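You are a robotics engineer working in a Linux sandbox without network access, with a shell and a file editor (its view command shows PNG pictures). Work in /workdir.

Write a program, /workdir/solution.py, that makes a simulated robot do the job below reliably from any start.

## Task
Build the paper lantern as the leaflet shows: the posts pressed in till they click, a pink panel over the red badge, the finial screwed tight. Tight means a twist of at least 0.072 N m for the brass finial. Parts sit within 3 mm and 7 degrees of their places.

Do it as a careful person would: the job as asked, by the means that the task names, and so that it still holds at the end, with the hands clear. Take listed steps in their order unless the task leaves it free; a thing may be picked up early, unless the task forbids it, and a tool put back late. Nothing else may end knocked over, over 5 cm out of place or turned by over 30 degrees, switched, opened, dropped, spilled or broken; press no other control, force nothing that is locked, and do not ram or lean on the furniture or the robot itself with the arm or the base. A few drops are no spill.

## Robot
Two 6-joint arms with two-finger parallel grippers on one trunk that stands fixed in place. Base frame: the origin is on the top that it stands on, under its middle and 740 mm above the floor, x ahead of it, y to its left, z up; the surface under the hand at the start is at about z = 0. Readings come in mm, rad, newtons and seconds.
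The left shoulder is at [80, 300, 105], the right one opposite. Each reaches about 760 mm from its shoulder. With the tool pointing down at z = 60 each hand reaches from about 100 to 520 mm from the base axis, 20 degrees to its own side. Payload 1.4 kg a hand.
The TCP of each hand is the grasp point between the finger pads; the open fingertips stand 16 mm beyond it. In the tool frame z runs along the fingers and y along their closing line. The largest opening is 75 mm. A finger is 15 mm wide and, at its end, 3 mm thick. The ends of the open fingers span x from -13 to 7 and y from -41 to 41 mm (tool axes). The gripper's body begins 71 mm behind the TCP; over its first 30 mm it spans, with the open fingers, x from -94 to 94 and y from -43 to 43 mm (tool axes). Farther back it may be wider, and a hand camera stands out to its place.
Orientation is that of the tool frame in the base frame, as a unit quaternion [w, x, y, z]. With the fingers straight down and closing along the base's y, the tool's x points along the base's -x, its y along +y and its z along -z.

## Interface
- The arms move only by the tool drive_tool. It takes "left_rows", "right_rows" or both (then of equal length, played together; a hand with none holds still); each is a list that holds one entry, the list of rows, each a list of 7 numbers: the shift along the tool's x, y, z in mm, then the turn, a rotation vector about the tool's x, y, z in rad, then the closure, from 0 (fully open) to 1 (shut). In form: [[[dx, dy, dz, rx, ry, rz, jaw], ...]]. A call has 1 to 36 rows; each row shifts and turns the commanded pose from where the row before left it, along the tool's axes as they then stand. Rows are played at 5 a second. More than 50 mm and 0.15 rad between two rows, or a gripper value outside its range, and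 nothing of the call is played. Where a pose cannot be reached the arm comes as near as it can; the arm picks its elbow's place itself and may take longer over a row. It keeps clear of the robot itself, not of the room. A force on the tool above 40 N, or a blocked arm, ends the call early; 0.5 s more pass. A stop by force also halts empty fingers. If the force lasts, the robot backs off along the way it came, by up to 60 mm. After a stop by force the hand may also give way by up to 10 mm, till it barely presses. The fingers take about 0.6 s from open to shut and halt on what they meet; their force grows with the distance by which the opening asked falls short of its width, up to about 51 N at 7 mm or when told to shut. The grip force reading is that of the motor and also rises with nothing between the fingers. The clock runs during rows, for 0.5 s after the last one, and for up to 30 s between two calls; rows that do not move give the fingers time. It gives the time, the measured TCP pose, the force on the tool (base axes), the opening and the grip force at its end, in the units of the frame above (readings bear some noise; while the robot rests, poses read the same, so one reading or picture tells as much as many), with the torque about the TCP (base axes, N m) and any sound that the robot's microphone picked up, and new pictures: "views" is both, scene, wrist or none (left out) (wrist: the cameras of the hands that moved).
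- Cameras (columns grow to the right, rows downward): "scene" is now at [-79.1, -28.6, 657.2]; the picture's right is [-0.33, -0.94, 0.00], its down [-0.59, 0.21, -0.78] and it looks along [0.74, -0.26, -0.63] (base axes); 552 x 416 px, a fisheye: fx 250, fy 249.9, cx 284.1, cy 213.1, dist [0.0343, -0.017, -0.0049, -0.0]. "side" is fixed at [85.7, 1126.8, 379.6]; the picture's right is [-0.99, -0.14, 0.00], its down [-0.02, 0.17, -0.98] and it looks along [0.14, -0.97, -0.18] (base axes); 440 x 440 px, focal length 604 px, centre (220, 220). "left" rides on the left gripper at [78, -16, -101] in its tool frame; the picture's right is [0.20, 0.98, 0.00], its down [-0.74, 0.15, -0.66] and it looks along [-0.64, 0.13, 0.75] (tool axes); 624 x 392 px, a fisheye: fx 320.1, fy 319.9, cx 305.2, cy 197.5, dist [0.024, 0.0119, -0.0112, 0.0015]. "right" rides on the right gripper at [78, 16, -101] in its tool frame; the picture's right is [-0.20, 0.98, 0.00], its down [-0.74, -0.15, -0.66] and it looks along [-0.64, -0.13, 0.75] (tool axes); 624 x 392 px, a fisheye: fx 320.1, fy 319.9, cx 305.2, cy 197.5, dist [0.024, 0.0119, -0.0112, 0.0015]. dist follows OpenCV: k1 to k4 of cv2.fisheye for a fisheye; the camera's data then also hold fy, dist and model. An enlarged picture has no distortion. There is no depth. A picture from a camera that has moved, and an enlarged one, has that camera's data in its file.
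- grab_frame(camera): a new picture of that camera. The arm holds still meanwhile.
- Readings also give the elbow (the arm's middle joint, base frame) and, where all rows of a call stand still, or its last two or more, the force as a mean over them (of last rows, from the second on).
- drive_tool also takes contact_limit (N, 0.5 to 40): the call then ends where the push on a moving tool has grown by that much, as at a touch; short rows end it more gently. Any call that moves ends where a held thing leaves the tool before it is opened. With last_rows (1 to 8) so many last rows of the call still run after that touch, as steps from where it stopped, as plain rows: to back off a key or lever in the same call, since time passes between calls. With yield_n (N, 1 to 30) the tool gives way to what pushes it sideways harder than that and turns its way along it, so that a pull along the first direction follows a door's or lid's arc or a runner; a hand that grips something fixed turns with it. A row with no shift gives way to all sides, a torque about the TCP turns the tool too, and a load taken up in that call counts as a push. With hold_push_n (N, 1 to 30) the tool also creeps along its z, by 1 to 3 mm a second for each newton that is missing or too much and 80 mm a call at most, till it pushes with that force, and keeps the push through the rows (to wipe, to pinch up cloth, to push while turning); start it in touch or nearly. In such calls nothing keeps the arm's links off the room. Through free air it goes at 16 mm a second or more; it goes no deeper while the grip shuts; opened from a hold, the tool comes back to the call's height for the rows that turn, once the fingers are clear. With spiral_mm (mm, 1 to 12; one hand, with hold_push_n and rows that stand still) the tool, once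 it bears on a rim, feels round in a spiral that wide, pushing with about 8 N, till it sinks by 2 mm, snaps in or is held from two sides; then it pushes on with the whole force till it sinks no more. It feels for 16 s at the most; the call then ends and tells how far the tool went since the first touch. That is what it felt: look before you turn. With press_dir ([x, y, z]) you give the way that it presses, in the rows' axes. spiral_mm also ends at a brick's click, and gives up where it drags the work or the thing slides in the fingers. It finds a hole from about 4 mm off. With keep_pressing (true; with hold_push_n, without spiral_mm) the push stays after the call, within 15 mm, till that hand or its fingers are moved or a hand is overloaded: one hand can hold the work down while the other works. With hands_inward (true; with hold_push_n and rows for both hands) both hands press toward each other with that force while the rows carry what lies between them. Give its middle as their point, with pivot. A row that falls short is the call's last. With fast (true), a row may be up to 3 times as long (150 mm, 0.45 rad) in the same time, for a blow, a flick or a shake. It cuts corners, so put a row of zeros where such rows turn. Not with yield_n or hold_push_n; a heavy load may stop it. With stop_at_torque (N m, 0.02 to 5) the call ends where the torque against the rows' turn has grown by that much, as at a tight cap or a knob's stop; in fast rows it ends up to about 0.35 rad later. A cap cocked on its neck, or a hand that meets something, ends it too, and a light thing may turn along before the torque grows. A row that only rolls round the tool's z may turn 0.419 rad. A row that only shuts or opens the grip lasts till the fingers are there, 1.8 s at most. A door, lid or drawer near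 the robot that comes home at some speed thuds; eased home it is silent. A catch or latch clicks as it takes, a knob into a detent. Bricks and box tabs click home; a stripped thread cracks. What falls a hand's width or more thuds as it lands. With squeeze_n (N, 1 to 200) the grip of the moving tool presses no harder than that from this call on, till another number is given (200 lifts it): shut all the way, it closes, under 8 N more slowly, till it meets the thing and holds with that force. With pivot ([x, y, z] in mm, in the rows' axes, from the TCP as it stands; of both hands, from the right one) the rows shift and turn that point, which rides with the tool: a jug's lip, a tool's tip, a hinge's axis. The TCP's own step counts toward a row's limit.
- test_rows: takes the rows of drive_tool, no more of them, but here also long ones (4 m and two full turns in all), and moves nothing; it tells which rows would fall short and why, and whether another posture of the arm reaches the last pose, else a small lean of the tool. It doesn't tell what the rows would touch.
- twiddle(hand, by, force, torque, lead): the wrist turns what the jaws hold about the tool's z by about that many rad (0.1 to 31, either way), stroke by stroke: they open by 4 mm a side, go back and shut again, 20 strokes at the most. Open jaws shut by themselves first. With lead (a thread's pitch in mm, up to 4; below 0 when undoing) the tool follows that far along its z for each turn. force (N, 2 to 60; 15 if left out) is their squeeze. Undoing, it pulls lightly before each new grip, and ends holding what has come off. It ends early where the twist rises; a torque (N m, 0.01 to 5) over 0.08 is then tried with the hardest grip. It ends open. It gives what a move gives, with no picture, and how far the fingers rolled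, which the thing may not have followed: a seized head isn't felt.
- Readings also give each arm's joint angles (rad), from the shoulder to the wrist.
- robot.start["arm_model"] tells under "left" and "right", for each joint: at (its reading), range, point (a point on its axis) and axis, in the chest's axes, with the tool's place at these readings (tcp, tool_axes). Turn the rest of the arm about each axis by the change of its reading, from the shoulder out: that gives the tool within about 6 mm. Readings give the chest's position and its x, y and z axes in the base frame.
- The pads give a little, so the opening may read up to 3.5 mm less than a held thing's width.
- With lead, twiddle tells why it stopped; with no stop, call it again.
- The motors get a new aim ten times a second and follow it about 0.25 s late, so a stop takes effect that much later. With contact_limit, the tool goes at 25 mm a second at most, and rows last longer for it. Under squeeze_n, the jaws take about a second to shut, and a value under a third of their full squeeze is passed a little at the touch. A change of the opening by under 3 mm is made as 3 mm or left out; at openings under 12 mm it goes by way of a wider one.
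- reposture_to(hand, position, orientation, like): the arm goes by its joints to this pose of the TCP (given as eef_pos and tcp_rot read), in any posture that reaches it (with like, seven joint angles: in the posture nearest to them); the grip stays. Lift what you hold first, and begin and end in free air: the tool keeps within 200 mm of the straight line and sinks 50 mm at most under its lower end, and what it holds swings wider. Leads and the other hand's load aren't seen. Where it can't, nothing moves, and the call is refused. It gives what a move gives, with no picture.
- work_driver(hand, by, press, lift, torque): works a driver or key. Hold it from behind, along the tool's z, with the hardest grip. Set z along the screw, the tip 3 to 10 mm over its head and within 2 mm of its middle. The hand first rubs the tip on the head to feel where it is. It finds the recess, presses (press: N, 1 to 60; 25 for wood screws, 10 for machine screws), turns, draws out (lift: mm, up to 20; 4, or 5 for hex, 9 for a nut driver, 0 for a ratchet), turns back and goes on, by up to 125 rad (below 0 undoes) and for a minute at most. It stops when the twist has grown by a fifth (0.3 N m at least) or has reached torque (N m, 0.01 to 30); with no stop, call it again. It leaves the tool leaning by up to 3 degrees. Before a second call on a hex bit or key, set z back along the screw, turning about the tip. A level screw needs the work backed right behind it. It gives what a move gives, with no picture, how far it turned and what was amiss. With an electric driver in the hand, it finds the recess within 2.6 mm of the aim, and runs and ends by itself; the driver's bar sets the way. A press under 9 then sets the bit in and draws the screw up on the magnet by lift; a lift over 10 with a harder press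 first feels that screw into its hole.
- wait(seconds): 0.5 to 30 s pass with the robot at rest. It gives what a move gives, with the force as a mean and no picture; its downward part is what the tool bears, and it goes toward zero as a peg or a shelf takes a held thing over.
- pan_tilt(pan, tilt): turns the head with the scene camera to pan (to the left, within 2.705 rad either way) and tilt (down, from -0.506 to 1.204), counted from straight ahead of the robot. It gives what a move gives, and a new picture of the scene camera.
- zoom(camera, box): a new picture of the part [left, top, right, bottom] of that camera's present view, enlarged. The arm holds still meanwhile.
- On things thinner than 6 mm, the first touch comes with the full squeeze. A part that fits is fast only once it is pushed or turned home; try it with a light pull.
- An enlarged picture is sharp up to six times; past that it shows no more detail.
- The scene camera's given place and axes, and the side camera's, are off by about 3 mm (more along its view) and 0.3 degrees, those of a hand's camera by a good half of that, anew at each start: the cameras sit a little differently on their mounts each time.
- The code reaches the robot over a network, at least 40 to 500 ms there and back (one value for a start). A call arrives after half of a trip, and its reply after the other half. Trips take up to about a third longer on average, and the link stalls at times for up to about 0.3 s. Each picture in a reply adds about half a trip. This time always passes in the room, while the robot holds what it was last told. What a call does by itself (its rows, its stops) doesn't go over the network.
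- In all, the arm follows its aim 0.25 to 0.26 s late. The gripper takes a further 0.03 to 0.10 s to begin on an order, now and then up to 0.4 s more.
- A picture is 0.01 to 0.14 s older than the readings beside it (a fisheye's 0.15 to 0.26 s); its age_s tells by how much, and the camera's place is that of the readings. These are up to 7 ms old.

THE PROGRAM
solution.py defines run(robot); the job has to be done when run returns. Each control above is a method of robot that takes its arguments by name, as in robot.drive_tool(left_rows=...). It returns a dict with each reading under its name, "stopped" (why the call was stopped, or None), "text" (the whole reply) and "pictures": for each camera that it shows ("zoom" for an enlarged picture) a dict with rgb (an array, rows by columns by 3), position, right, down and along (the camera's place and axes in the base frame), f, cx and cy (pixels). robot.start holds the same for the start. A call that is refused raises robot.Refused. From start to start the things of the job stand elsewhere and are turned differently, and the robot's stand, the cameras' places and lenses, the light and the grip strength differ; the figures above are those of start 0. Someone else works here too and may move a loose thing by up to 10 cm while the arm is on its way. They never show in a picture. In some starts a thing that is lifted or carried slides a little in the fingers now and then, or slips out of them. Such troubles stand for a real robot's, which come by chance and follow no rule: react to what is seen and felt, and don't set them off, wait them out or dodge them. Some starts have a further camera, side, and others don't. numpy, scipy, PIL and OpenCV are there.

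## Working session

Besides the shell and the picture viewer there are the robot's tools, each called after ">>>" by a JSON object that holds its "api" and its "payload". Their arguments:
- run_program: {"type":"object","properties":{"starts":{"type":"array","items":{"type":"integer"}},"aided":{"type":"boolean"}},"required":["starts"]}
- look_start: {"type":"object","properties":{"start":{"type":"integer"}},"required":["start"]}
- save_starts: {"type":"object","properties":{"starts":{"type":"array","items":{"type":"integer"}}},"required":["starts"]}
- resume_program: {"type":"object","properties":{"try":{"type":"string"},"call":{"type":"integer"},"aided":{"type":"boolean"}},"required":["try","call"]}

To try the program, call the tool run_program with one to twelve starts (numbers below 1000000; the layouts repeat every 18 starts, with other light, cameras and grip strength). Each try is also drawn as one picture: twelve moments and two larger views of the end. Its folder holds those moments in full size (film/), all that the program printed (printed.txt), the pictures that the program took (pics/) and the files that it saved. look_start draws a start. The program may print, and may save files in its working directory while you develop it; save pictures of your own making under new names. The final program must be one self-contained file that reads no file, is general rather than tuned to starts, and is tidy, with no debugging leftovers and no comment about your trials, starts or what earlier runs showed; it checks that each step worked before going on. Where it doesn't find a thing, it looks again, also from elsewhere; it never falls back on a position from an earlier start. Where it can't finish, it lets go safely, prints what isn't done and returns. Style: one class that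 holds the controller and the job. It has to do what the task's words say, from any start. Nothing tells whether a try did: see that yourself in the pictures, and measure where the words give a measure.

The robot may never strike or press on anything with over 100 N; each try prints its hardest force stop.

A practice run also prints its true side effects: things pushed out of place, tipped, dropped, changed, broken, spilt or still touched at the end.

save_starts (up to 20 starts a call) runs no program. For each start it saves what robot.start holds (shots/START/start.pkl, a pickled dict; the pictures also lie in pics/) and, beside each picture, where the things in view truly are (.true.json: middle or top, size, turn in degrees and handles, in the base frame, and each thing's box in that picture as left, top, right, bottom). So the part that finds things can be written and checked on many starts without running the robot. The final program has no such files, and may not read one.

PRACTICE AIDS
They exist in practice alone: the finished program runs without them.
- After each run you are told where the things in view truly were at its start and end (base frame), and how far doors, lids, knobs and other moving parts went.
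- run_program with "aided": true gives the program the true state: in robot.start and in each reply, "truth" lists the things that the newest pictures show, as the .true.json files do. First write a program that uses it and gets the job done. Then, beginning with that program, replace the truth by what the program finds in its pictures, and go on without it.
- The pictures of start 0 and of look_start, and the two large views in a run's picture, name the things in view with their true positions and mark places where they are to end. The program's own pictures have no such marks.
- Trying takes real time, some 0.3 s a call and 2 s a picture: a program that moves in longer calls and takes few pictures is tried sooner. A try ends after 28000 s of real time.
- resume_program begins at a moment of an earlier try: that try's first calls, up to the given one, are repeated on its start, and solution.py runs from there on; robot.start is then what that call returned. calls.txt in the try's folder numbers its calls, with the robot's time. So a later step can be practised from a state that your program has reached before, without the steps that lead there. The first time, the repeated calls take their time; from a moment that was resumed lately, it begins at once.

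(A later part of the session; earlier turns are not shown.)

```bash
cd /workdir && cat src/d_*.py src/e_*.py src/f_*.py
```

```text
# ---------------------------------------------------------------- outlines in pictures

FINEST = np.array([.08, .08, .08, .0012, .0012, .0012])     # no fit is trusted beyond this


def camera_pose(picture):
    axes = np.array([picture['right'], picture['down'], picture['along']]).T
    return pose(picture['position'], Rotation.from_matrix(axes).as_rotvec())


def project(picture, points):
    """The pixels of points given in the camera's frame."""
    if 'dist' in picture:
        radius = np.maximum(length(points[..., :2]), 1e-9)
        angle = np.arctan2(radius, points[..., 2])
        scale = angle * np.polyval([*picture['dist'][::-1], 1], np.minimum(angle ** 2, 2)) / radius
    else:
        scale = 1 / np.maximum(points[..., 2], 1e-3)
    focal = [picture['f'], picture.get('fy', picture['f'])]
    return points[..., :2] * scale[..., None] * focal + [picture['cx'] - .5, picture['cy'] - .5]


def in_picture(picture, pixels, border=3):
    size = np.array(picture['rgb'].shape[1::-1])
    return ((pixels > border) & (pixels < size - 1 - border)).all(-1)


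def behind_shape(points, shape, T, margin):
    """Which points of the camera's frame the shape at pose T hides."""
    eye = inv(T)[:3, 3]
    rays = apply(inv(T), points) - eye
    hidden = np.zeros(len(points), bool)
    for faces in shape.planes:
        slope = rays @ faces[:, :3].T
        slope = np.where(abs(slope) < 1e-9, 1e-9, slope)
        cross = -(faces[:, :3] @ eye + faces[:, 3] - margin) / slope
        enter = np.where(slope < 0, cross, 0).max(1, initial=0)
        hidden |= enter < np.where(slope > 0, cross, 1).min(1, initial=1)
    return hidden


def behind_balls(points, middles, radii):
    """Which points of the camera's frame the balls hide."""
    along = unit(points) @ middles.T
    aside = (middles ** 2).sum(1) - along ** 2
    return ((aside < radii ** 2) & (along > 0) & (along < length(points)[:, None] + radii / 2)).any(1)


def outline(picture, shape, T, hides, most=400):
    """The points of the shape's outline and creases that the picture should show."""
    sight = unit(inv(T)[:3, 3] - shape.points)
    a, b = (sight * shape.n1).sum(1), (sight * shape.n2).sum(1)
    rim = a * b < 0
    crease = np.minimum(a, b) > np.where(shape.mark, .2, .12)
    crease &= ((shape.n1 * shape.n2).sum(1) < 0.8) | shape.mark
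    index = np.flatnonzero(rim | crease)
    index = index[in_picture(picture, project(picture, apply(T, shape.points[index])))]
    stride = max(1, len(index) // most)
    index = index[::stride]
    points = apply(T, shape.points[index])
    free = ~behind_shape(points, shape, T, -0.15) & ~hides(points)
    index, points = index[free], points[free]
    pixels = project(picture, points)

    def in_pixels(direction):
        return (project(picture, points + 0.1 * direction[index] @ T[:3, :3].T) - pixels) * 10

    along = in_pixels(shape.tangent)
    normal = unit(along[:, ::-1] * [1, -1])
    normal[(normal * in_pixels(shape.n1 + shape.n2)).sum(1) < 0] *= -1
    rim, mark, size = rim[index], shape.mark[index], length(along) * shape.step[index] * stride
    if shape.glossy:
        beyond = 2 * (points + unit(shape.n1 + shape.n2)[index] @ T[:3, :3].T)
        rim &= ~behind_shape(beyond, shape, T, 0)
        size *= np.where(rim | mark, 1.3, .3)
    return Record(points=shape.points[index], pixels=pixels, normal=normal, rim=rim,
                  firm=rim | mark, size=size)


def smoothed(picture):
    if 'smooth' not in picture:
        picture['smooth'] = cv2.GaussianBlur(
            np.sqrt(picture['rgb'].astype(np.float32) + 4) * 16, (0, 0), 0.8)
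    return picture['smooth']


def edge_offsets(picture, line, reach):
    """For each outline point, how far off the likeliest edge lies, and its strength."""
    steps = np.arange(-reach - 2, reach + 2.25, 0.5)
    tangent = line.normal[:, ::-1] * [-1, 1]
    profile = 0
    for aside in (-1.5, 0, 1.5):
        at = ((line.pixels + aside * tangent)[:, None]
              + steps[:, None] * line.normal[:, None]).astype(np.float32)
        profile += cv2.remap(smoothed(picture), at[..., 0], at[..., 1], cv2.INTER_LINEAR,
                             borderMode=cv2.BORDER_REPLICATE) / 3
    slope = length(profile[:, 4:] - profile[:, :-4]) / 2
    before, here, after, steps = slope[:, :-2], slope[:, 1:-1], slope[:, 2:], steps[3:-3]
    merit = ((here >= before) & (here > after)) * here / (here + 6) * np.exp(-(steps / reach) ** 2)
    best = np.arange(len(merit)), merit.argmax(1)
    bend = np.minimum(before[best] - 2 * here[best] + after[best], -1e-6)
    offset = steps[best[1]] + 0.25 * np.clip((before[best] - after[best]) / bend, -2, 2)
    return offset, here[best] * (merit[best] > 0)


def pixel_slopes(picture, T, points):
    """How the points' pixels move with a nudge of the pose: (points, 2, 6)."""
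    pixels = project(picture, apply(T, points))
    return np.stack([(project(picture, apply(T @ nudge(x), points)) - pixels) / x.sum()
                     for x in np.diag([.02] * 3 + [2e-4] * 3)], -1)


def best_shift(picture, line, reach):
    """The shift in pixels that lays the outline on the most edges, and how well it then lies."""
    coarse = max(1, int(reach / 25))
    slopes = picture.setdefault('slopes', {})
    if coarse not in slopes:
        image = cv2.resize(cv2.GaussianBlur(smoothed(picture), (0, 0), .6 * coarse + .4), None,
                           fx=1 / coarse, fy=1 / coarse, interpolation=cv2.INTER_AREA)
        slopes[coarse] = [
            np.pad(cv2.Sobel(image, cv2.CV_32F, *way) / 8, ((54, 54), (54, 54), (0, 0)))
            for way in ((1, 0), (0, 1))]
    dx, dy = slopes[coarse]
    r, merit, total = int(reach / coarse) + 1, 0, 0
    for i in np.linspace(0, len(line.pixels) - 1, min(150, len(line.pixels))).astype(int):
        x, y = np.round((line.pixels[i] + .5) / coarse - .5).astype(int) + 54
        window = np.s_[y - r:y + r + 1, x - r:x + r + 1]
        slope = length(dx[window] * line.normal[i, 0] + dy[window] * line.normal[i, 1])
        merit += slope / (slope + 6) * line.size[i]
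        total += line.size[i]
    shift = np.array(np.unravel_index(merit.argmax(), merit.shape))[::-1] - r
    return shift * coarse, merit.max() / total


def slide_onto_edges(picture, shape, T, spread, hides, reach):
    """Moves a pose within its spread so that its outline shifts onto the most edges."""
    line = outline(picture, shape, T, hides)
    if len(line.size) < 12:
        return T, 0
    slope = pixel_slopes(picture, T, line.points).mean(0)
    shift, merit = best_shift(picture, line, min(reach, 200))
    return T @ nudge(spread @ slope.T @ np.linalg.solve(slope @ spread @ slope.T, shift)), merit


def fit_from(picture, shape, T, expected, spread, hides, reaches):
    """Pulls the outline at pose T onto the edges. Returns None if too little of it shows."""
    prior = np.zeros((7, 7))
    prior[:6, :6] = inv(spread)
    scale = picture['f'] / length(apply(T, shape.middle))
    prior[6, 6] = 1 / (0.2 + 0.08 * scale + .5 * shape.glossy) ** 2
    tolerance = max(1, .35 * scale)
    for reach in np.maximum(reaches, 2 * tolerance):
        line = outline(picture, shape, T, hides)
        if len(line.size) < 12:
            return None
        offset, strength = edge_offsets(picture, line, reach)
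        J = np.c_[np.einsum('ni,nik->nk', line.normal, pixel_slopes(picture, T, line.points)),
                  line.rim]
        trust = np.minimum(line.size, 12) / 6 * (strength / (strength + 4)) ** 2 * (strength > 1)
        x, away = np.zeros(7), np.r_[gap(expected, T), 0]
        for k in range(6):
            weight = trust / (1 + ((offset - J @ x) / max(.5, reach / (2 + k))) ** 2) ** 2
            H = J.T @ (J * weight[:, None])
            x = np.linalg.solve(H + prior, J.T @ (weight * offset) - prior @ away)
        T = T @ nudge(x[:6])
    miss = offset - J @ x
    pull = J.T @ (weight * miss) - prior[6] * x[6]
    H[6, 6] += prior[6, 6]
    swell = H[:6, 6] / H[6, 6]
    counted = line.size * np.where(line.firm, 1, .3)
    matched = np.exp(-(miss / tolerance) ** 2) * np.clip(strength / 2 - .4, 0, 1)
    return Record(T=T, information=H[:6, :6] - np.outer(swell, H[6, :6]),
                  pull=pull[:6] - swell * pull[6], score=counted @ matched / counted.sum(),
                  shown=counted.sum(), line=line, miss=miss)


def fit_outline(picture, shape, expected, spread, hides, tries=6):
    """The best fit of the shape near its expected pose in the camera's frame."""
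    line = outline(picture, shape, expected, hides)
    if len(line.size) < 12:
        return None
    slopes = pixel_slopes(picture, expected, line.points)
    doubt = np.sqrt(np.einsum('nik,kl,nil->n', slopes, spread, slopes).mean())
    reaches = [r for r in (14, 9, 6) if r < 3 * doubt + 3] + [4, 2.5, 2]
    draws = np.random.default_rng(0).multivariate_normal(np.zeros(6), spread, tries)
    draws[0] = 0
    best = None
    for k, draw in enumerate(draws):
        T = expected @ nudge(draw)
        if doubt > 5 or k:
            T = slide_onto_edges(picture, shape, T, spread, hides, 2.5 * doubt + 3)[0]
        fit = fit_from(picture, shape, T, expected, spread, hides, reaches)
        if fit:
            away = gap(expected, fit.T)
            fit.surprise = away @ np.linalg.solve(spread, away)
            fit.merit = fit.score - 0.004 * fit.surprise
            if not best or fit.merit > best.merit:
                best = fit
        if best and best.merit > 0.88 - 0.02 * k:
            break
    return best




def tints_of(picture):
    """The log of brightness, green over red and blue over green, less those of the table's wood."""
    if 'tints' not in picture:
        logs = np.log(cv2.GaussianBlur(picture['rgb'].astype(np.float32), (0, 0), 1) + 4)
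        image = logs @ np.array([[1 / 3, -1, 0], [1 / 3, 1, -1], [1 / 3, 0, 1]])
        samples, wood = image[::4, ::4].reshape(-1, 3), np.array([4.7, -.28, -.35])
        for _ in range(3):
            near = samples[(abs(samples - wood) < [1, .16, .16]).all(1)]
            wood = np.median(near, 0) if len(near) > 200 else wood
        picture['tints'] = (image - wood).astype(np.float32)
    return picture['tints']


def tinted(picture, pixels, tints):
    """Which of the pixels lie between the low and the high end of one of the tints."""
    shown = in_picture(picture, pixels)
    x, y = np.moveaxis(np.round(pixels * shown[..., None]).astype(int), -1, 0)
    tint = tints_of(picture)[y, x]
    return shown & np.any([((tint > low) & (tint < high)).all(-1) for low, high in tints], 0)


def hole_shows(picture, T):
    """1 if the finial at pose T shows its dark hole, -1 if it should and does not, else 0."""
    pixels = project(picture, apply(T, ring(1.5, 0, sides=8) + ring(7.5, 0, sides=8)))
    if unit(inv(T)[:3, 3])[2] > -.5 or not in_picture(picture, pixels).all():
        return 0
    x, y = np.round(pixels).astype(int).T
    light = tints_of(picture)[y, x, 0]
    return 1 if light[:8].mean() < light[8:].min() - .5 else -1


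def suited(picture, kind):
    """The picture in which to fit a part: brass shows by its colour, not its gleam and shadow."""
    if kind != 'finial':
        return picture
    if 'brass' not in picture:
        red, _, blue = np.moveaxis(smoothed(picture), -1, 0)
        yellow = np.clip(tints_of(picture)[..., 2], -.5, .1)
        image = np.dstack([yellow * 100, np.minimum(blue, 170) * .2, np.minimum(red, 125) * .6])
        picture['brass'] = {**picture, 'smooth': image, 'slopes': {}}
    return picture['brass']
# ---------------------------------------------------------------- the controller and the job

class Setback(Exception):
    """A step did not go as planned. The weight tells how much patience that takes."""

    def __init__(self, text, weight=1):
        super().__init__(text)
        self.weight = weight


class LanternBuilder:

    def __init__(self, robot):
        self.robot = robot
        self.random = np.random.default_rng(1)
        self.kinds = make_kinds()
        self.covariance = np.zeros((0, 0))
        self.nodes, self.parts, self.lost, self.hints, self.arms = {}, {}, {}, {}, {}
        self.racks, self.spare, self.strokes = [], None, None
        self.badge_seen, self.tight, self.heard = False, False, ''
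        start = robot.start
        self.right_bound, self.left_bound = start['right_eef_pos'][1] - 135, None
        self.wide_view = start['pictures']['scene']
        self.head = camera_pose(self.wide_view)
        self.add_node('scene', 'head', np.eye(4), [3, 3, 6, .006, .006, .006])
        self.add_node('close-up', None, np.eye(4), np.zeros(6))
        for side in ARM_FOOT:
            self.add_arm(side, start)

    # ------------------------------------------------------------ what is where

    def add_states(self, deviations):
        n = len(self.covariance)
        self.covariance = np.pad(self.covariance, (0, len(deviations)))
        self.covariance[n:, n:] = np.diag(np.square(deviations))
        return slice(n, n + len(deviations))

    def add_node(self, name, parent, local, deviations):
        self.nodes[name] = Record(name=name, parent=parent, local=local,
                                  states=self.add_states(deviations))
        return self.nodes[name]

    def add_arm(self, side, start):
        """An arm truly stands off its readings by its foot, joint offsets, sag and slack."""
        read = self.read_pose(start, side)
        mount = inv(read) @ camera_pose(start['pictures'][side])
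        arm = self.arms[side] = Record(
            side=side, aim=read, q=joints_for(ARM_FOOT[side], read), mount=mount,
            width=start[side + '_width'], jaw=1 - min(start[side + '_width'] / 75, 1),
            force=np.zeros(3), load=None, way=np.zeros(6), trim=np.zeros(6), missed=np.zeros(6),
            calibrated=False, aside=np.zeros(2), hold=None,
            offset=np.zeros(6), sag=JOINT_SAG.copy(), slack=np.zeros(6),
            foot=self.add_node(side + ' foot', None, ARM_FOOT[side], [10, 10, 10, .01, .025, .005]),
            offset_states=self.add_states([.03, .025, .025, .05, .035, .045]),
            sag_states=self.add_states(JOINT_SAG * .4 + 2e-4),
            slack_states=self.add_states(SLACK))
        self.add_node(side + ' camera', side, mount, [1.5, 1.5, 2, .004, .004, .004])
        read_q = arm.q
        for swing in (-.8, 0, .8):
            for rest in ((0, 1.8, 1.3), (.7, 1.1, 1.1)):
                arm.q = np.array([swing, *rest, 0, 0])
                T, twists = self.frame(side)
                error = gap(T, tool_at(ARM_FOOT[side], arm.q))
                trust = np.diag([1 / 12 ** 2] * 3 + [0] * 3)
                self.correct(adjoint(inv(T)) @ twists, trust, trust @ error)
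        arm.q = read_q

    @staticmethod
    def read_pose(reply, side):
        w, x, y, z = reply[side + '_tcp_rot']
        return pose(reply[side + '_eef_pos'], Rotation.from_quat([x, y, z, w]).as_rotvec())

    @staticmethod
    def misreading(arm, q):
        return arm.offset + arm.sag * weight_torques(q)

    def posture(self, arm):
        return arm.q + self.misreading(arm, arm.q) + arm.slack

    def where(self, name):
        if name is None:
            return np.eye(4)
        if name == 'head':
            return self.head
        if name in self.arms:
            return tool_at(self.arms[name].foot.local, self.posture(self.arms[name]))
        return self.where(self.nodes[name].parent) @ self.nodes[name].local

    def frame(self, name):
        """The pose of a hand, camera or part, and its twist for each state's error."""
        T = self.where(name)
        if name in (None, 'head'):
            return T, np.zeros((6, len(self.covariance)))
        if name in self.arms:
            arm = self.arms[name]
            twists = self.frame(arm.foot.name)[1]
            joints = joint_twists(arm.foot.local, self.posture(arm))
            twists[:, arm.offset_states] = twists[:, arm.slack_states] = joints
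            twists[:, arm.sag_states] = joints * weight_torques(arm.q)
        else:
            twists = self.frame(self.nodes[name].parent)[1]
            twists[:, self.nodes[name].states] = adjoint(T)
        return T, twists

    def relation(self, seer, name):
        """The pose of one thing in another's frame, and its nudge for each state's error."""
        (A, seer_twists), (B, twists) = self.frame(seer), self.frame(name)
        return inv(A) @ B, adjoint(inv(B)) @ (twists - seer_twists)

    def correct(self, slopes, information, pull):
        """The Kalman step for a measurement in information form."""
        cross = self.covariance @ slopes.T
        gain = cross @ inv(np.eye(len(pull)) + information @ slopes @ cross)
        self.covariance -= gain @ information @ cross.T
        self.covariance = (self.covariance + self.covariance.T) / 2
        step = gain @ pull
        for node in self.nodes.values():
            node.local = node.local @ nudge(step[node.states])
        for arm in self.arms.values():
            arm.offset = arm.offset + step[arm.offset_states]
            arm.sag = arm.sag + step[arm.sag_states]
            arm.slack = arm.slack + step[arm.slack_states]

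    def rests_on(self, name, height, support=None, level=.003):
        """Takes it as known that a part stands upright at this height of a part or the table."""
        T, slopes = self.relation(support, name)
        error = gap(T, pose((*T[:2, 3], height), (0, 0, heading(T))))
        trust = np.diag([0, 0, 1 / .15 ** 2, 1 / level ** 2, 1 / level ** 2, 0])
        self.correct(slopes, trust, trust @ error)

    def doubt(self, node, deviations, axes=np.eye(4)):
        """Adds doubt to a node's pose; the deviations are in the given frame of its parent."""
        A = adjoint(inv(node.local) @ axes)
        self.covariance[node.states, node.states] += A @ np.diag(np.square(deviations)) @ A.T

    def attach(self, node, parent, local, deviations, axes=None):
        """Starts a node's pose afresh. Its doubt is in the parent's axes unless given."""
        node.parent, node.local = parent, local
        self.covariance[node.states] = self.covariance[:, node.states] = 0
        self.doubt(node, deviations, pose(local[:3, 3]) if axes is None else axes)

    def add_part(self, name, kind, local, deviations, parent=None):
        part = self.nodes.get(name) or self.add_node(name, parent, local, np.zeros(6))
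        part.kind, part.sort, part.buried, part.seat = kind, kind, -20, None
        self.parts[name] = part
        self.attach(part, parent, local, deviations)
        return part

    def lose(self, part):
        """Takes a part out of the estimate and notes where it was last."""
        self.lost[part.name] = self.middle(part.name)
        self.attach(part, None, self.where(part.name), np.zeros(6))
        del self.parts[part.name]
        for arm in self.arms.values():
            if arm.load is part:
                arm.load = None

    def take_posture(self, arm, read):
        """Takes a new reading. The joints' play takes up the first of any move."""
        q = joints_for(ARM_FOOT[arm.side], read)
        moved, arm.q = q - arm.q, q
        keep = np.exp(-max(abs(moved).max() - .0015, 0) / np.where(JOINT_PLAY > 0, .012, .4))
        arm.slack = np.where(JOINT_PLAY > 0, np.clip(arm.slack - moved, -JOINT_PLAY - 1e-3 * keep,
                                                     JOINT_PLAY + 1e-3 * keep), arm.slack * keep)
        self.covariance[arm.slack_states] *= keep[:, None]
        self.covariance[:, arm.slack_states] *= keep
        self.covariance[arm.slack_states, arm.slack_states] += np.diag((1 - keep ** 2) * SLACK ** 2)

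    def take(self, reply):
        for side, arm in self.arms.items():
            if side + '_eef_pos' in reply:
                self.take_posture(arm, self.read_pose(reply, side))
                arm.width = reply[side + '_width']
                arm.force = np.array(reply.get(side + '_mean force', reply[side + '_contact_force']))
        self.heard += reply['text']
        return reply

    # ------------------------------------------------------------ looking

    def turn_head(self, point):
        ahead = point - self.head[:3, 3]
        reply = self.robot.pan_tilt(pan=float(np.arctan2(ahead[1], ahead[0])),
                                    tilt=float(min(np.arctan2(-ahead[2], length(ahead[:2])), 1.2)))
        self.wide_view = self.take(reply)['pictures']['scene']

    def enlarge(self, camera, view, point, radius):
        seen = apply(inv(camera_pose(view)), point)
        size = np.array(view['rgb'].shape[1::-1])
        half = np.clip(view['f'] * radius / length(seen), size[0] / 14, size[1] / 2 - 1)
        middle = np.clip(project(view, seen), half, size - half)
        corners = [int(v) for v in (*(middle - half), *(middle + half))]
        return self.robot.zoom(camera=camera, box=corners)['pictures']['zoom']

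    def snap(self, camera, point=None, radius=0):
        """A picture from the head or a hand; with a radius it is enlarged round the point."""
        if camera == 'scene':
            if unit(apply(inv(camera_pose(self.wide_view)), point))[2] < np.cos(.5):
                self.turn_head(point)
            return self.recall({**self.enlarge(camera, self.wide_view, point, radius), 'node': 'scene'})
        arm, node = self.arms[camera], camera + ' camera'
        view = {**self.take(self.robot.grab_frame(camera=camera))['pictures'][camera], 'node': node}
        self.take_posture(arm, camera_pose(view) @ inv(arm.mount))
        if not radius:
            return view
        picture = self.enlarge(camera, view, apply(camera_pose(view) @ inv(self.where(node)), point), radius)
        self.attach(self.nodes['close-up'], node, inv(camera_pose(view)) @ camera_pose(picture), np.zeros(6))
        return {**picture, 'node': 'close-up'}

    def recall(self, picture):
        """Takes the head to be turned as it was for this picture."""
        if picture['node'] == 'scene':
            self.head = camera_pose(picture)
        return picture

    def shape_of(self, name):
        """The shape of a part or a kind of part; the base's includes all that sits on it."""
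        shape = self.kinds[self.parts[name].kind if name in self.parts else name].shape
        seated = [(self.kinds[part.kind].plain, part.local)
                  for part in self.parts.values() if part.parent == name == 'base']
        return joined([(shape, np.eye(4))] + seated) if seated else shape

    def hider(self, camera, name):
        """A test for which points of the camera's frame are hidden by all but the named shape."""
        C = self.where(camera)
        balls = []
        for side, arm in self.arms.items():
            middles, radii = body_balls(arm.foot.local, self.posture(arm), hand_balls(side, arm.width))
            middles = apply(inv(C), middles[0])
            outside = length(middles) > radii + 12
            balls.append((middles[outside], radii[outside] + (2.5 if arm.calibrated else 8)))
        middles, radii = (np.concatenate(v) for v in zip(*balls))
        others = [(self.kinds[part.kind].plain, inv(C) @ self.where(part.name))
                  for part in self.parts.values()
                  if part.name != name and not part.parent == name == 'base']
        buried = self.parts[name].buried if name in self.parts else -20

        def hides(points):
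            hidden = behind_balls(points, middles, radii) | (apply(C, points)[:, 2] < buried - 1)
            for shape, T in others:
                if behind_balls(points, apply(T, [shape.middle]), length(shape.half[None]) * 2).any():
                    hidden |= behind_shape(points, shape, T, 0.6)
            return hidden
        return hides

    def fit_part(self, picture, name, tries):
        """The best fit of a part within the present doubt, or None if too little of it shows."""
        kind = self.parts[name].kind
        expected, slopes = self.relation(picture['node'], name)
        spread = slopes @ self.covariance @ slopes.T + np.diag(2 * FINEST) ** 2
        fit = fit_outline(suited(picture, kind), self.shape_of(name), expected, spread,
                          self.hider(picture['node'], name), tries)
        return fit if fit and fit.shown >= 90 else None

    def measure(self, picture, name, least=0.55, tries=5):
        """Fits a part in the picture and, if it is there, corrects the whole estimate.

        Returns whether it is there, or None if the picture cannot tell.
        """
        kind, fit = self.parts[name].kind, self.fit_part(picture, name, tries)
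        if not fit:
            return None
        if fit.score < least - self.kinds[kind].faint or fit.surprise > 60:
            return False
        expected, slopes = self.relation(picture['node'], name)
        away = gap(expected, fit.T)
        floor = FINEST + .04 * np.repeat(length(away.reshape(2, 3)), 3)
        if kind == 'panel' and abs(unit(inv(fit.T)[:3, 3] - 55 * UP)[1]) < .2:
            floor += [3, 0, 3, 0, .04, 0]
        soften = inv(np.eye(6) + fit.information * floor ** 2)
        self.correct(slopes, soften @ fit.information, soften @ (fit.pull + fit.information @ away))
        return True

    def measure_movable(self, pictures, part, deviations, axes):
        """Measures a part that may have moved by so much, which it has if it then fits better."""
        kept = self.covariance.copy()
        near = [self.fit_part(picture, part.name, 3) for picture in pictures]
        self.doubt(part, deviations, axes)
        far = [fit and fit.score < .88 and self.fit_part(picture, part.name, 8)
               for fit, picture in zip(near, pictures)]
        gains = np.array([b.score - max(a.score, .45) if b else 0 for a, b in zip(near, far)])
        if gains.max() < .06:
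            self.covariance, gains = kept, 0 * gains
        return [self.measure(pictures[k], part.name, tries=8) for k in np.argsort(-gains, kind='stable')]

    def middle(self, name):
        return apply(self.where(name), self.kinds[self.parts[name].kind].shape.middle)
```

```bash
cd /workdir && cat src/g_*.py src/h_*.py src/i_*.py
```

```text
    # ------------------------------------------------------------ keeping clear

    def obstacles(self, skip=()):
        """The table, the far side with the leaflet and crockery, the side bounds and the parts."""
        blocks = [block(2000, 2000, -500, 0), block(300, 2000, 0, 145, (832, 0)),
                  (pose((512, 0, 0), (0, 29 * DEG, 0)) @ pose((50, 0, 155)), np.array([50, 2000, 155])),
                  block(2000, 100, 0, 1500, (0, self.right_bound - 100)),
                  block(50, 50, 0, 110), (pose((0, 0, 100), (0, -12 * DEG, 0)), np.array([35, 35, 700]))]
        if self.left_bound is not None:
            blocks.append(block(1000, 300, 0, 58, (1180, self.left_bound + 300)))
        if self.unseen():
            blocks.append(block(300, 2000, 0, 66, (400, 0)))
        for name, part in self.parts.items():
            if name not in skip:
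                T = self.where(name)
                blocks += [(T @ B, half) for B, half in self.kinds[part.kind].blocks]
        return blocks + self.racks

    def clearance(self, arm, Q, hand, blocks, other_arm=True):
        """The least free distance of the arm in each posture."""
        middles, radii = body_balls(arm.foot.local, Q, hand)
        gaps = [(distance_to_block(middles[:, 2:], *B) - radii[2:]).min(1) for B in blocks]
        own = length(middles[:, 18:, None] - middles[:, None, :6]) - radii[18:, None] - radii[:6]
        gaps.append(own.min((1, 2)) - 10)
        if other_arm:
            other = self.other(arm)
            theirs, sizes = body_balls(other.foot.local, self.posture(other), HAND_BULK)
            between_arms = length(middles[:, :, None] - theirs[0]) - radii[:, None] - sizes
            gaps.append(between_arms.min((1, 2)) - 25)
        return np.min(gaps, 0)

    def other(self, arm):
        return self.arms['left' if arm.side == 'right' else 'right']

    def hand_with_load(self, arm):
        hand = hand_balls(arm.side, max(arm.width, 75 * (1 - arm.jaw)))
        if arm.load:
            balls = self.kinds[arm.load.kind].balls
            hand = np.r_[hand, np.c_[apply(arm.load.local, balls[:, :3]), balls[:, 3]]]
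        return hand

    def room(self, arm, Q):
        return joint_room(Q - arm.offset - arm.sag * weight_torques(np.nan_to_num(Q)))

    def find_way(self, arm, goal):
        """Postures from here to the goal, joined by free straight moves of the joints."""
        ends = np.array([self.posture(arm), goal])
        hand = self.hand_with_load(arm)
        blocks = self.obstacles([arm.load.name] if arm.load else [])
        tight = self.clearance(arm, ends, hand, blocks)
        places = tool_at(arm.foot.local, ends)[:, :3, 3]

        def free(Q):
            away = length(tool_at(arm.foot.local, Q)[:, None, :3, 3] - places)
            need = np.minimum((np.minimum(.7 * tight, tight - 1) + .15 * away).min(1), 22)
            return self.clearance(arm, Q, hand, blocks) > need

        def distance(a, b):
            return length((a - b) * [450, 400, 300, 200, 170, 100])

        def leg_is_free(a, b):
            return free(np.linspace(a, b, 3 + int(distance(a, b) / 14))).all()

        if leg_is_free(*ends):
            return [goal]
        for spread in (.12, .3, .5):
            share = np.clip(self.random.uniform(-.4, 1.4, (70, 1)), 0, 1)
            lifts = self.random.uniform(0, 1, (70, 1)) * [0, -.4, -.2, 0, 0, 0]
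            stops = ends[0] + share * (goal - ends[0]) + lifts + spread * self.random.normal(size=(70, 6))
            stops = np.clip(stops, JOINT_LOW + .06 + arm.offset, JOINT_HIGH - .06 + arm.offset)
            stops = np.r_[ends, stops[free(stops)]]
            cost = distance(stops[:, None], stops) + 60
            cost[0, 1] = cost[1, 0] = np.inf
            proven = set()
            for _ in range(120):
                before, way = dijkstra(cost, indices=1, return_predecessors=True)[1], [0]
                if before[0] < 0:
                    break
                while way[-1] != 1:
                    way.append(before[way[-1]])
                for leg in zip(way, way[1:]):
                    if leg not in proven and not leg_is_free(*stops[list(leg)]):
                        cost[leg] = cost[leg[::-1]] = np.inf
                        break
                    proven.add(leg)
                else:
                    return list(stops[way[1:]])
        raise Setback(f'no free way for the {arm.side} arm')

    # ------------------------------------------------------------ moving

    def play(self, arm, aims, rest=1, **options):
        """Plays commanded poses, one a row, and then rests for some rows."""
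        aims = [arm.aim, *aims]
        aims += aims[-1:] * rest
        for i in range(0, len(aims) - 1, 36):
            batch = aims[i:i + 37]
            rows = [[*map(float, gap(a, b)), float(arm.jaw)] for a, b in zip(batch, batch[1:])]
            reply = self.take(self.robot.drive_tool(**{arm.side + '_rows': [rows]}, **options))
            arm.aim = batch[-1]
            if reply['stopped']:
                arm.aim, arm.way = tool_at(ARM_FOOT[arm.side], arm.q), np.zeros(6)
            if arm.load and (arm.width < arm.hold.width / 2 or 'left the tool' in reply['text']):
                name = arm.load.name
                self.lose(arm.load)
                raise Setback(f'the {name} has slipped from the fingers')
            if reply['stopped']:
                raise Setback(f'the {arm.side} arm was {reply["stopped"]}')
        return reply

    def follow(self, arm, Q, rest=1, push=0., **options):
        """Moves through true postures, one a row, leading each joint by its friction and play."""
        commands, last = [], self.posture(arm)
        for q in Q:
            arm.way = np.where(abs(q - last) > 4e-4, np.sign(q - last), arm.way)
            commands.append(q + (JOINT_LAG + JOINT_PLAY) * arm.way)
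            last = q
        commands = np.array(commands) - self.misreading(arm, np.asarray(Q)) + arm.trim + push
        commands = np.clip(commands, JOINT_LOW, JOINT_HIGH)
        aims = []
        for T in tool_at(ARM_FOOT[arm.side], commands):
            last = aims[-1] if aims else arm.aim
            step = gap(last, T)
            count = int(max(length(step[:3]) / 46, length(step[3:]) / .14)) + 1
            aims += [between(last, T, k / count) for k in range(1, count)] + [T]
        reply = self.play(arm, aims, rest, **options)
        arm.missed = Q[-1] - self.posture(arm)
        return reply

    def travel(self, arm, goal):
        """Goes to a true posture by a free way."""
        last, stops = self.posture(arm), self.find_way(arm, goal)
        for stop in stops:
            poses = tool_at(arm.foot.local, np.linspace(last, stop, 11))
            steps = np.array([gap(a, b) for a, b in zip(poses, poses[1:])])
            rows = 3 + int(12 * max(length(steps[:, :3]).max() / 40, length(steps[:, 3:]).max() / .125))
            share = np.linspace(0, 1, rows + 1)[1:, None]
            share -= np.sin(2 * np.pi * share) / (2 * np.pi) * .25
            arm.trim = arm.trim * .6
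            self.follow(arm, last + share * (stop - last), rest=int(stop is stops[-1]))
            last = stop

    def line_to(self, arm, T, step):
        """The true postures along the straight way to a tool pose, a step apart."""
        here = self.where(arm.side)
        away = gap(here, T)
        count = 1 + int(max(length(away[:3]), 120 * length(away[3:])) / step)
        Q = joints_for(arm.foot.local, np.array([between(here, T, (k + 1) / count)
                                                 for k in range(count)]))
        if self.room(arm, Q).min() < -.01:
            raise Setback(f'the {arm.side} arm cannot reach')
        return Q

    def reach(self, arm, T):
        return self.line_to(arm, T, 1e4)[0]

    def glide(self, arm, T, step=8, **options):
        return self.follow(arm, self.line_to(arm, T, step), **options)

    def settle(self, arm, goal, within, point=(0, 0, 0), tries=5):
        """Works the joints' friction off till this point of the tool is where the goal has it."""
        T = tool_at(arm.foot.local, goal)
        for _ in range(tries):
            here = self.where(arm.side)
            off = length((apply(here, point) - apply(T, point)) * [1, 1, .4])
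            if off < within and length(gap(here, T)[3:]) < .012 * within:
                return
            arm.trim = np.clip(arm.trim + .5 * arm.missed, -.04, .04)
            self.follow(arm, [goal])

    def set_jaws(self, arm, opening, **options):
        arm.jaw = 1 - opening / 75
        return self.play(arm, [], rest=2, **options)

    def way_back(self, arm, T, distance):
        """The postures from a tool pose back along the fingers, as far as the arm reaches."""
        backs = np.array([raised(-back) for back in np.linspace(0, distance, 8)])
        Q = joints_for(arm.foot.local, T @ backs)
        return Q[:max(1, (np.minimum.accumulate(self.room(arm, Q)) > -.01).sum())]

    def draw_back(self, arm, wider=0):
        """Opens the hand that stands round a part and draws it back as far as it can."""
        hold, arm.hold = arm.hold, None
        self.set_jaws(arm, hold.opening + wider)
        way = self.way_back(arm, self.where(arm.side), hold.back)[1:]
        if len(way):
            self.follow(arm, way)
    # ------------------------------------------------------------ choosing grips

    def grips(self, kind, tilts=None):
        """Ways to hold an upright part: the tool's pose in its frame, where to let go, a cost."""
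        hold, corners = HOLDS[kind], np.concatenate(self.kinds[kind].shape.solids)
        best, least, most = tilts or hold.tilts
        grips = []
        for rank, (height, x, z, let_go) in enumerate(hold.spots):
            for tilt in range(least, most + 1, 4):
                G = raised(height) @ tool_turn(0, tilt * DEG) @ pose((-x, 0, -z))
                if apply(inv(G), corners)[:, 2].min() > -63:
                    cost = (best - tilt) * .3 if tilt < best else tilt - best
                    grips += [(turn @ G, let_go, cost + 7 * rank) for turn in turns(hold.sides)]
        return grips

    def eased(self, arm, T, foot, most):
        """Postures for tool poses, leant outward round a part's foot as little as the wrist needs.

        Also returns by how much they lean.
        """
        outward = spin(2, np.arctan2(*(foot - arm.foot.local[:3, 3])[1::-1]))
        outward[:3, 3] = foot
        leans = np.linspace(0, most, 1 + int(np.ceil(most / (.75 * DEG))))
        Q = joints_for(arm.foot.local, outward @ spin(1, -leans) @ inv(outward) @ T[..., None, :, :])
        best = (np.minimum(self.room(arm, Q), .045) - .02 * leans).argmax(-1)
        return np.take_along_axis(Q, best[..., None, None], -2)[..., 0, :], leans[best]

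    def strain(self, arm, Q):
        """A cost for postures near a joint limit or far out, where the arm is softest."""
        room = self.room(arm, Q)
        Q = np.nan_to_num(Q)
        strain = (150 * np.maximum(.12 - room, 0) + 25 * np.maximum(1.3 - Q[..., 2], 0) ** 2
                  + 10 * np.maximum(Q[..., 1], 0) ** 2 + 5 * Q[..., 4] ** 2 + Q[..., 5] ** 2)
        return np.where(room > .03, strain, np.inf)

    def plan(self, part, seat, sides=ARM_FOOT, tilts=None):
        """The best arm, grip and turn of the seat for putting a part on this seat (a world pose)."""
        hold, seat_turns = HOLDS[part.kind], turns(self.kinds[part.kind].ways)
        G, let_go, cost = (np.array(v) for v in zip(*self.grips(part.kind, tilts)))
        T, back = self.where(part.name), raised(-hold.back)
        picks = np.stack([T @ G @ back, T @ G, raised(hold.lift) @ T @ G], 1)
        seats = seat @ seat_turns @ G[:, None]
        loose = seats.copy()
        loose[..., 2, 3] += let_go[:, None]
        heights = [hold.entry + HOVER] + [height for height, _ in hold.leeway[1:-1]]
        options = []
        for side in sides:
            arm = self.arms[side]
            Qa = joints_for(arm.foot.local, picks)
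            down, leans = zip(*(self.eased(arm, raised(h) @ seats, seat[:3, 3] + h * UP,
                                           np.interp(h, *zip(*hold.leeway)) * DEG) for h in heights))
            Qb = np.stack([*down, joints_for(arm.foot.local, loose),
                           joints_for(arm.foot.local, loose @ back)], 2)
            strain = self.strain(arm, Qb).max(2) + leans[0] / DEG
            strain[strain > np.sort(strain, 1)[:, 1:2]] = np.inf
            total = (cost + self.strain(arm, Qa).max(1))[:, None] + 1.5 * strain
            options += [(total[g, k], side, g, k, Qa[g], Qb[g, k])
                        for g, k in zip(*np.nonzero(np.isfinite(total)))]
        blocks = self.obstacles([part.name])
        best = None
        for total, side, g, k, Qa, Qb in sorted(options, key=lambda option: option[0])[:200]:
            if best and total > best.cost:
                break
            arm = self.arms[side]
            free = self.clearance(arm, np.r_[Qa, Qb], hand_balls(side, hold.opening), blocks, False).min()
            total += 3 * max(hold.free + 6 - free, 0)
            if free > hold.free and not (best and best.cost < total):
                best = Record(cost=total, arm=arm, grip=G[g], turn=seat_turns[k], let_go=let_go[g])
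        return best
    # ------------------------------------------------------------ places for the arms

    def viewpoints(self, arm, point, near, far, margin):
        """Free postures from which the hand's camera sees the point over its fingers."""
        Q = self.random.uniform([-.7, -.6, .8, .5, -.7, -1.6], [.7, 1.1, 2.4, 1.45, .7, 1.6], (15000, 6))
        Q[:, 0] += np.arctan2(*(point - arm.foot.local[:3, 3])[1::-1])
        C = tool_at(arm.foot.local, Q) @ arm.mount
        seen = np.einsum('nij,ni->nj', C[:, :3, :3], point - C[:, :3, 3])
        Q = Q[(length(seen) > near) & (length(seen) < far) & (unit(seen) @ unit(np.array([0, -.25, 1])) > .97)
              & (C[:, 2, 3] - point[2] > .65 * length(seen)) & (self.room(arm, Q) > .05)]
        if len(Q):
            Q = Q[self.clearance(arm, Q, self.hand_with_load(arm), self.obstacles()) > margin]
        return Q

    def park(self, arm, points, worth=1., berth=0):
        """Puts an arm where it hides the least of these points from the head, and keeps off them."""
        outward = 1 if arm.side == 'left' else -1
        Q = np.array([self.posture(arm)] + [
            (outward * swing, *rest, 0, 0) for swing in np.arange(-1.35, 2.1, .15)
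            for rest in ((-.6, 1.9, 1.2), (-.2, 1.6, 1.3), (.15, 1.2, 1.3), (.55, .8, 1.2))])
        free = self.clearance(arm, Q, self.hand_with_load(arm), self.obstacles())
        middles, radii = body_balls(arm.foot.local, Q, HAND_BULK)
        eye, worth = self.head[:3, 3], worth * np.ones(len(points))
        cost = np.array([behind_balls(points - eye, balls - eye, radii + 15) @ worth
                         for balls in middles]) / worth.sum() * 100
        cost += 1e3 * (free < min(free[0], 12)) + 5 * np.maximum(25 - free, 0)
        cost[1:] += 3 + 1.5 * length(Q[1:] - Q[0])
        if berth:
            nearest = (length(middles[:, 2:, None] - points) - radii[2:, None]).min((1, 2))
            cost += .5 * np.maximum(berth - nearest, 0)
        if cost.argmin():
            self.travel(arm, Q[cost.argmin()])

    def make_way(self, arm, *names):
        """Parks the other arm clear of this one's work between the named parts."""
        places = np.array([self.middle(name) for name in names])
        path = np.linspace(places[0], places[-1], 5)
        self.park(self.other(arm), np.concatenate([path + (60 * a, 60 * b, z) for a, b in CORNERS
                                                   for z in (0, 150)]), berth=200)

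    def look(self, camera, names, radius=0):
        """Takes a picture and measures the named parts in it; tells for each if it is there."""
        picture = self.snap(camera, self.middle(names[0]), radius)
        return [self.measure(picture, name) for name in names]

    def calibrate(self, arm, views=4):
        """Learns an arm's errors by looking at the base from several postures."""
        seen = []
        arm.jaw = 0
        for _ in range(2 * views):
            Q = self.viewpoints(arm, self.middle('base'), 190, 330, 25 if seen else 45)
            if not len(Q):
                continue
            merit = -length(Q - self.posture(arm))
            if seen:
                merit = .3 * merit + length((Q[:, None] - seen) * [2, 1.5, 1.5, 1.5, 1.5, .8]).min(1)
            self.travel(arm, Q[merit.argmax()])
            picture = self.snap(arm.side)
            if self.measure(picture, 'base', least=.62, tries=12):
                seen.append(self.posture(arm))
                self.read_badge(picture)
                for part in self.parts.values():
                    if part.kind in ('post', 'frame', 'roof', 'light') and part.parent != 'base':
                        self.measure(picture, part.name, least=.7, tries=1)
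            if len(seen) == views:
                arm.calibrated = True
                return
        raise Setback(f'the {arm.side} camera does not find the base')
```

```bash
cd /workdir && cat src/j_*.py src/m_*.py src/z_*.py
```

```text
    # ------------------------------------------------------------ picking and placing

    def sight_loose(self, arm, part):
        """Measures a part before it is taken; if it is not there, it counts as lost."""
        self.doubt(part, [1, 1, .3, .005, .005, .01], pose(part.local[:3, 3]))
        if not (self.look(arm.side, [part.name])[0] or self.look('scene', [part.name], 110)[0]):
            self.lose(part)
            raise Setback(f'the {part.name} is not where it was')

    def pick(self, part, arm, grip):
        hold = HOLDS[part.kind]
        back = raised(-hold.back)
        arm.jaw = 1 - hold.opening / 75
        self.travel(arm, self.reach(arm, self.where(part.name) @ grip @ back))
        self.sight_loose(arm, part)
        self.settle(arm, self.reach(arm, self.where(part.name) @ grip @ back), 4)
        arm.hold = hold
        self.glide(arm, self.where(part.name) @ grip)
        if self.look(arm.side, [part.name])[0] is False:
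            self.sight_loose(arm, part)
        self.settle(arm, self.reach(arm, self.where(part.name) @ grip), 1.3)
        off = gap(grip, inv(self.where(part.name)) @ self.where(arm.side))
        self.set_jaws(arm, 0, squeeze_n=hold.squeeze)
        if abs(arm.width - hold.width) > min(4, hold.width / 2):
            self.lose(part)
            raise Setback(f'the {part.name} is not in the fingers')
        arm.load, part.buried, part.origin, self.heard = part, -20, self.where(arm.side), ''
        self.attach(part, arm.side, inv(grip @ nudge(off * [1, 0, 1, 0, 1, 0])),
                    [1.2, .3, 1.2, .008, .04, .008], np.eye(4))
        self.glide(arm, raised(hold.lift) @ self.where(arm.side), step=5)

    def seat_of(self, part):
        return self.where('base') @ part.seat

    def off_seat(self, part):
        return gap(self.seat_of(part), self.where(part.name))

    def height(self, part):
        return self.off_seat(part)[2]

    def over_seat(self, arm, height, cant=0, shift=0):
        """The true posture that has the held part at this height over its seat.

        With a cant, that is the height of its lower corner, which is shifted outward.
        """
        part, side = arm.load, np.sign(cant)
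        corner = pose((side * self.kinds[part.kind].shape.half[0], 0, 0))
        lead = self.seat_of(part) @ pose((*arm.aside + (side * shift, 0), height)) @ corner
        q = self.eased(arm, lead @ spin(1, cant) @ inv(part.local @ corner), lead[:3, 3], 16 * DEG)[0]
        if self.room(arm, q) < -.01:
            raise Setback(f'the {arm.side} arm cannot reach')
        return q

    def lower(self, arm, height, step=3):
        """Moves the held part up or down over its seat."""
        here = self.height(arm.load)
        heights = np.linspace(here, height, 2 + int(abs(height - here) / step))[1:]
        self.follow(arm, [self.over_seat(arm, h) for h in heights])

    def sight_lantern(self, pictures):
        """Measures the lantern, which any touch may have shifted, and the frame on it."""
        base, frame = self.parts['base'], self.parts['frame']
        self.doubt(base, [.3, .3, 0, 0, 0, .004], base.local)
        seen = self.measure_movable(pictures, base, [5, 5, 0, 0, 0, .06], base.local)
        if False in seen and not any(seen):
            self.lose(base)
            raise Setback('the base is not where it was')
        if frame.parent == 'base':
            for picture in pictures:
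                self.measure(picture, frame.name, tries=2)

    def sight_load(self, arm):
        """Measures the lantern and the held part with two cameras."""
        part = arm.load
        point = (self.middle(part.name) + self.seat_of(part)[:3, 3]) / 2
        pictures = self.snap('scene', point, 125), self.snap(arm.side)
        self.sight_lantern(pictures)
        return self.sight_held(pictures, arm)

    def sight_held(self, pictures, arm):
        """Measures the held part, which may have slid in the fingers."""
        self.doubt(arm.load, [.7, .05, .7, .001, .015, .001])
        twirl = .08 if arm.hold.sides > 4 else .005
        return any(self.measure_movable(pictures, arm.load, [6, .3, 8, .005, .08, twirl], np.eye(4)))

    def show_face(self, arm, q):
        """Measures the held panel near this posture, but turned so that the head sees its face."""
        Q = q + self.random.normal(size=(400, 6)) * [.1, .12, .12, .15, .35, .5]
        Q = Q[self.room(arm, Q) > .03]
        Q = np.r_[[q], Q[self.clearance(arm, Q, self.hand_with_load(arm), self.obstacles([arm.load.name])) > 12]]
        middles, radii = body_balls(arm.foot.local, Q, hand_balls(arm.side, arm.width))
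        eye, P = self.head[:3, 3], tool_at(arm.foot.local, Q) @ arm.load.local
        faces = apply(P, [(x, 0, z) for x in (-36, 0, 36) for z in (0, 20, 40, 60)]) - eye
        shown = [(~behind_balls(face, balls - eye, radii + 4)).mean() for face, balls in zip(faces, middles)]
        merit = np.minimum(shown * abs((unit(faces.mean(1)) * P[:, :3, 1]).sum(1)), .45) - .1 * length(Q - q)
        if merit[0] < min(.35, merit.max()):
            self.travel(arm, Q[merit.argmax()])
            self.sight_load(arm)

    def bear_down(self, arm, force, rest=2):
        """Bears down on the held part where it belongs."""
        q = self.over_seat(arm, 0)
        twists = joint_twists(arm.foot.local, q)
        foot = self.seat_of(arm.load)[:3, 3]
        torques = -force * 1e-3 * (twists[:3] + np.cross(twists[3:].T, foot).T)[2]
        self.follow(arm, [q], rest, push=torques / JOINT_STIFFNESS)

    def line_up(self, arm, height, within, *canted):
        """Comes down to this height over the seat till the part is in line.

        So the joints already run the way they will when it enters.
        """
        Q = [self.over_seat(arm, height + h, *canted) for h in (7, 7, 4.5, 2, 0)]
        goal = (tool_at(arm.foot.local, Q[-1]) @ arm.load.local)[:3, 3]
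        for _ in range(5):
            self.follow(arm, Q)
            if length((self.where(arm.load.name)[:3, 3] - goal) * [1, 1, .3]) < within:
                return
            arm.trim = np.clip(arm.trim + .6 * arm.missed, -.04, .04)

    def drop_in(self, arm, aside):
        """Lowers the held part straight into its opening. Tells if it went in."""
        hold = arm.hold
        self.travel(arm, self.over_seat(arm, hold.entry + HOVER + 3))
        self.sight_load(arm)
        arm.aside = aside
        self.line_up(arm, hold.entry + 4, hold.within * .8)
        for deeper in (0, 7):
            self.lower(arm, max(hold.entry - 11, 0) - deeper)
            if 'snap' in self.heard or self.height(arm.load) < hold.entry - 3:
                return True
        return False

    def slot_in(self, arm, aside):
        """Puts one corner of the held panel into its groove, bears it against the groove's floor
        and rights the panel as it sinks. Tells if it went in.
        """
        part, top = arm.load, arm.hold.entry
        canted = self.seat_of(part) @ raised(top + HOVER) @ spin(1, np.array([-CANT, CANT]))
        cant = (-CANT, CANT)[self.room(arm, joints_for(arm.foot.local, canted @ inv(part.local))).argmax()]
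        self.show_face(arm, self.over_seat(arm, top + HOVER + 5, cant))
        self.travel(arm, self.over_seat(arm, top + HOVER + 5, cant))
        self.sight_load(arm)
        arm.aside = aside
        self.line_up(arm, top + 4, arm.hold.within, cant, -2)
        way = [(-1, 1, -2), (2, 1, -2), (4.5, 1, -2), (5, 1, -2), (5.5, 1, 1), (6, 1, 3.5), (6, 1, 3.5),
               (8, .7, 3.5), (11, .45, 3), (14, .25, 2)]
        self.follow(arm, [self.over_seat(arm, top - depth, cant * share, shift) for depth, share, shift in way])
        return self.height(part) + 37 * abs(self.off_seat(part)[4]) < top - 3.5

    def enter(self, arm):
        """Brings the held part into its opening, feeling a little to the sides if it is stopped."""
        part, hold = arm.load, arm.hold
        if length(self.off_seat(part)[:2]) > 30 and hold.entry < 20:
            self.travel(arm, self.over_seat(arm, hold.entry + 35))
            self.sight_held([self.snap(arm.side)], arm)
        for aside in hold.within * np.array(FEELING):
            arm.aside = np.zeros(2)
            if length(self.off_seat(part)[:2]) < 30 and self.height(part) < hold.entry + HOVER:
                self.lower(arm, hold.entry + HOVER + 4, step=5)
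            if (self.slot_in if part.kind == 'panel' else self.drop_in)(arm, aside):
                return
        raise Setback(f'the {part.name} does not go in', weight=3)

    def sink(self, arm, height):
        """Lowers the held part in its opening. Where it catches, it is eased and moved aside."""
        part, hold = arm.load, arm.hold
        for aside in hold.within * np.array(FEELING[1:]):
            self.lower(arm, height, step=4)
            caught = self.height(part)
            if caught < height + 7.5 or 'snap' in self.heard:
                return
            arm.aside = np.zeros(2)
            self.lower(arm, caught + 12)
            self.sight_load(arm)
            arm.aside = aside
            self.line_up(arm, caught + 3, hold.within)
        raise Setback(f'the {part.name} sticks', weight=3)

    def press_in(self, arm):
        """Bears down on the held post, harder and harder, till it clicks."""
        for force in (8, 13, 18, 24, 30, 36, 42):
            if 'snap' not in self.heard:
                self.bear_down(arm, force)
        self.bear_down(arm, 0)
        if 'snap' not in self.heard:
            raise Setback(f'the {arm.load.name} does not click')

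    def sits_well(self, part, pictures):
        """Whether a part sits in its place, or None if it should show there and does not."""
        self.sight_lantern(pictures)
        seen = self.measure_movable(pictures, part, [2, 2, 6, .05, .05, .05], part.seat)
        if False in seen and not any(seen):
            return None
        off = gap(part.seat, part.local)
        return length([*off[:2], max(off[2], 0)]) < 2.8 and length(off[3:]) < 6 * DEG

    def check_seat(self, arm, part):
        """Looks at a part that has been let go; in doubt, again with the arm out of the way."""
        place = self.middle(part.name)
        if self.sits_well(part, (self.snap('scene', place, 125), self.snap(arm.side))):
            return
        self.attach(part, 'base', part.seat, SEATED)
        self.make_way(self.other(arm), 'base')
        well = self.sits_well(part, [self.snap('scene', place, 125)])
        if well is None:
            self.lose(part)
            raise Setback(f'the {part.name} is not in its place')
        if not well:
            self.attach(part, None, self.where(part.name), [1, 1, 1, .01, .01, .02])
            raise Setback(f'the {part.name} sits badly')

    def place(self, arm):
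        """Puts the held part on its seat, lets go and checks how it sits."""
        part, hold = arm.load, arm.hold
        if 'snap' not in self.heard:
            self.enter(arm)
        for height in [h for h in (82, 52, 26) if part.let_go + 9 < h < self.height(part)] + [part.let_go]:
            self.sink(arm, height)
        if part.kind == 'post':
            self.press_in(arm)
        elif hold.press:
            self.bear_down(arm, hold.press)
            self.bear_down(arm, 0)
        arm.load = None
        self.attach(part, 'base', part.seat, SEATED)
        self.draw_back(arm)
        if part.kind != 'post':
            self.check_seat(arm, part)

    def put_back(self, arm):
        """Sets the held part down where it was taken."""
        part, hold = arm.load, arm.hold
        arm.aside = np.zeros(2)
        if part.seat is not None and length(self.off_seat(part)[:2]) < 30:
            self.lower(arm, hold.entry + HOVER + 4, step=5)
        over = self.reach(arm, raised(hold.lift) @ part.origin)
        self.travel(arm, over)
        self.settle(arm, over, 1)
        self.glide(arm, part.origin, step=4)
        self.lose(part)
        self.draw_back(arm)

    # ------------------------------------------------------------ the job

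    def open_seats(self, sort):
        taken = [part.seat[:3, 3] for part in self.parts.values() if part.parent == 'base']
        return [seat for seat in dict(STEPS)[sort]
                if not any(length(seat[:3, 3] - place) < 1 for place in taken)]

    def choose(self, sort):
        """The open seat that is hardest to reach, with the best part and plan for it."""
        loose = [part for part in self.parts.values() if part.sort == sort and part.parent != 'base']
        seats, choices = self.open_seats(sort), []
        for part in loose:
            if part.parent is None and part.seat is not None and length(self.off_seat(part)[:2]) < 10:
                loose, seats = [part], [part.seat]
        for seat in seats:
            plans = [(self.plan(part, self.where('base') @ seat), part) for part in loose]
            plans = [(plan, part, seat @ plan.turn) for plan, part in plans if plan]
            if plans:
                choices.append(min(plans, key=lambda choice: choice[0].cost))
        if not choices:
            raise Setback(f'no arm can put a {sort} in its place')
        return max(choices, key=lambda choice: choice[0].cost)

    def ready(self, arm, part):
        """Clears the way for an arm. Tells if it knows its errors; if not, it learns them now."""
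        self.make_way(arm, part.name, 'base')
        if arm.calibrated:
            return True
        self.calibrate(arm)
        return False

    def fit_next(self, sort):
        for arm in self.arms.values():
            if arm.load:
                return self.place(arm)
        if sort == 'pink panel' and not self.badge_seen:
            return self.seek_badge()
        plan, part, seat = self.choose(sort)
        if self.ready(plan.arm, part):
            part.seat, part.let_go = seat, plan.let_go
            self.pick(part, plan.arm, plan.grip)

    def recover(self):
        """Frees the empty hands and looks for what is lost."""
        for arm in self.arms.values():
            if arm.hold and not arm.load:
                self.draw_back(arm)
        for name, place in list(self.lost.items()):
            self.find_again(self.nodes[name], place)
            del self.lost[name]

    def persist(self, step, done):
        """Repeats a step till it is done, through some setbacks."""
        setbacks = 0
        while self.lost or not done():
            try:
                self.recover()
                if not done():
                    step()
            except Setback as setback:
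                print(setback)
                setbacks += setback.weight
                if setbacks > 7:
                    raise

    def build(self):
        self.persist(self.survey, lambda: not self.unseen())
        for sort, _ in STEPS:
            self.persist(lambda: self.fit_next(sort), lambda: not self.open_seats(sort))
        self.persist(self.fit_finial, lambda: self.tight)

    def stand_clear(self, arm):
        if arm.load:
            self.put_back(arm)
        if arm.hold:
            self.draw_back(arm)
        if 'base' in self.parts:
            self.make_way(self.other(arm), 'base')

    def run(self):
        try:
            self.build()
            print('The lantern is built.')
        except Setback as setback:
            print('The lantern is not finished:', setback)
        for arm in self.arms.values():
            try:
                self.stand_clear(arm)
            except Setback as setback:
                print(setback)
def run(robot):
    LanternBuilder(robot).run()
```

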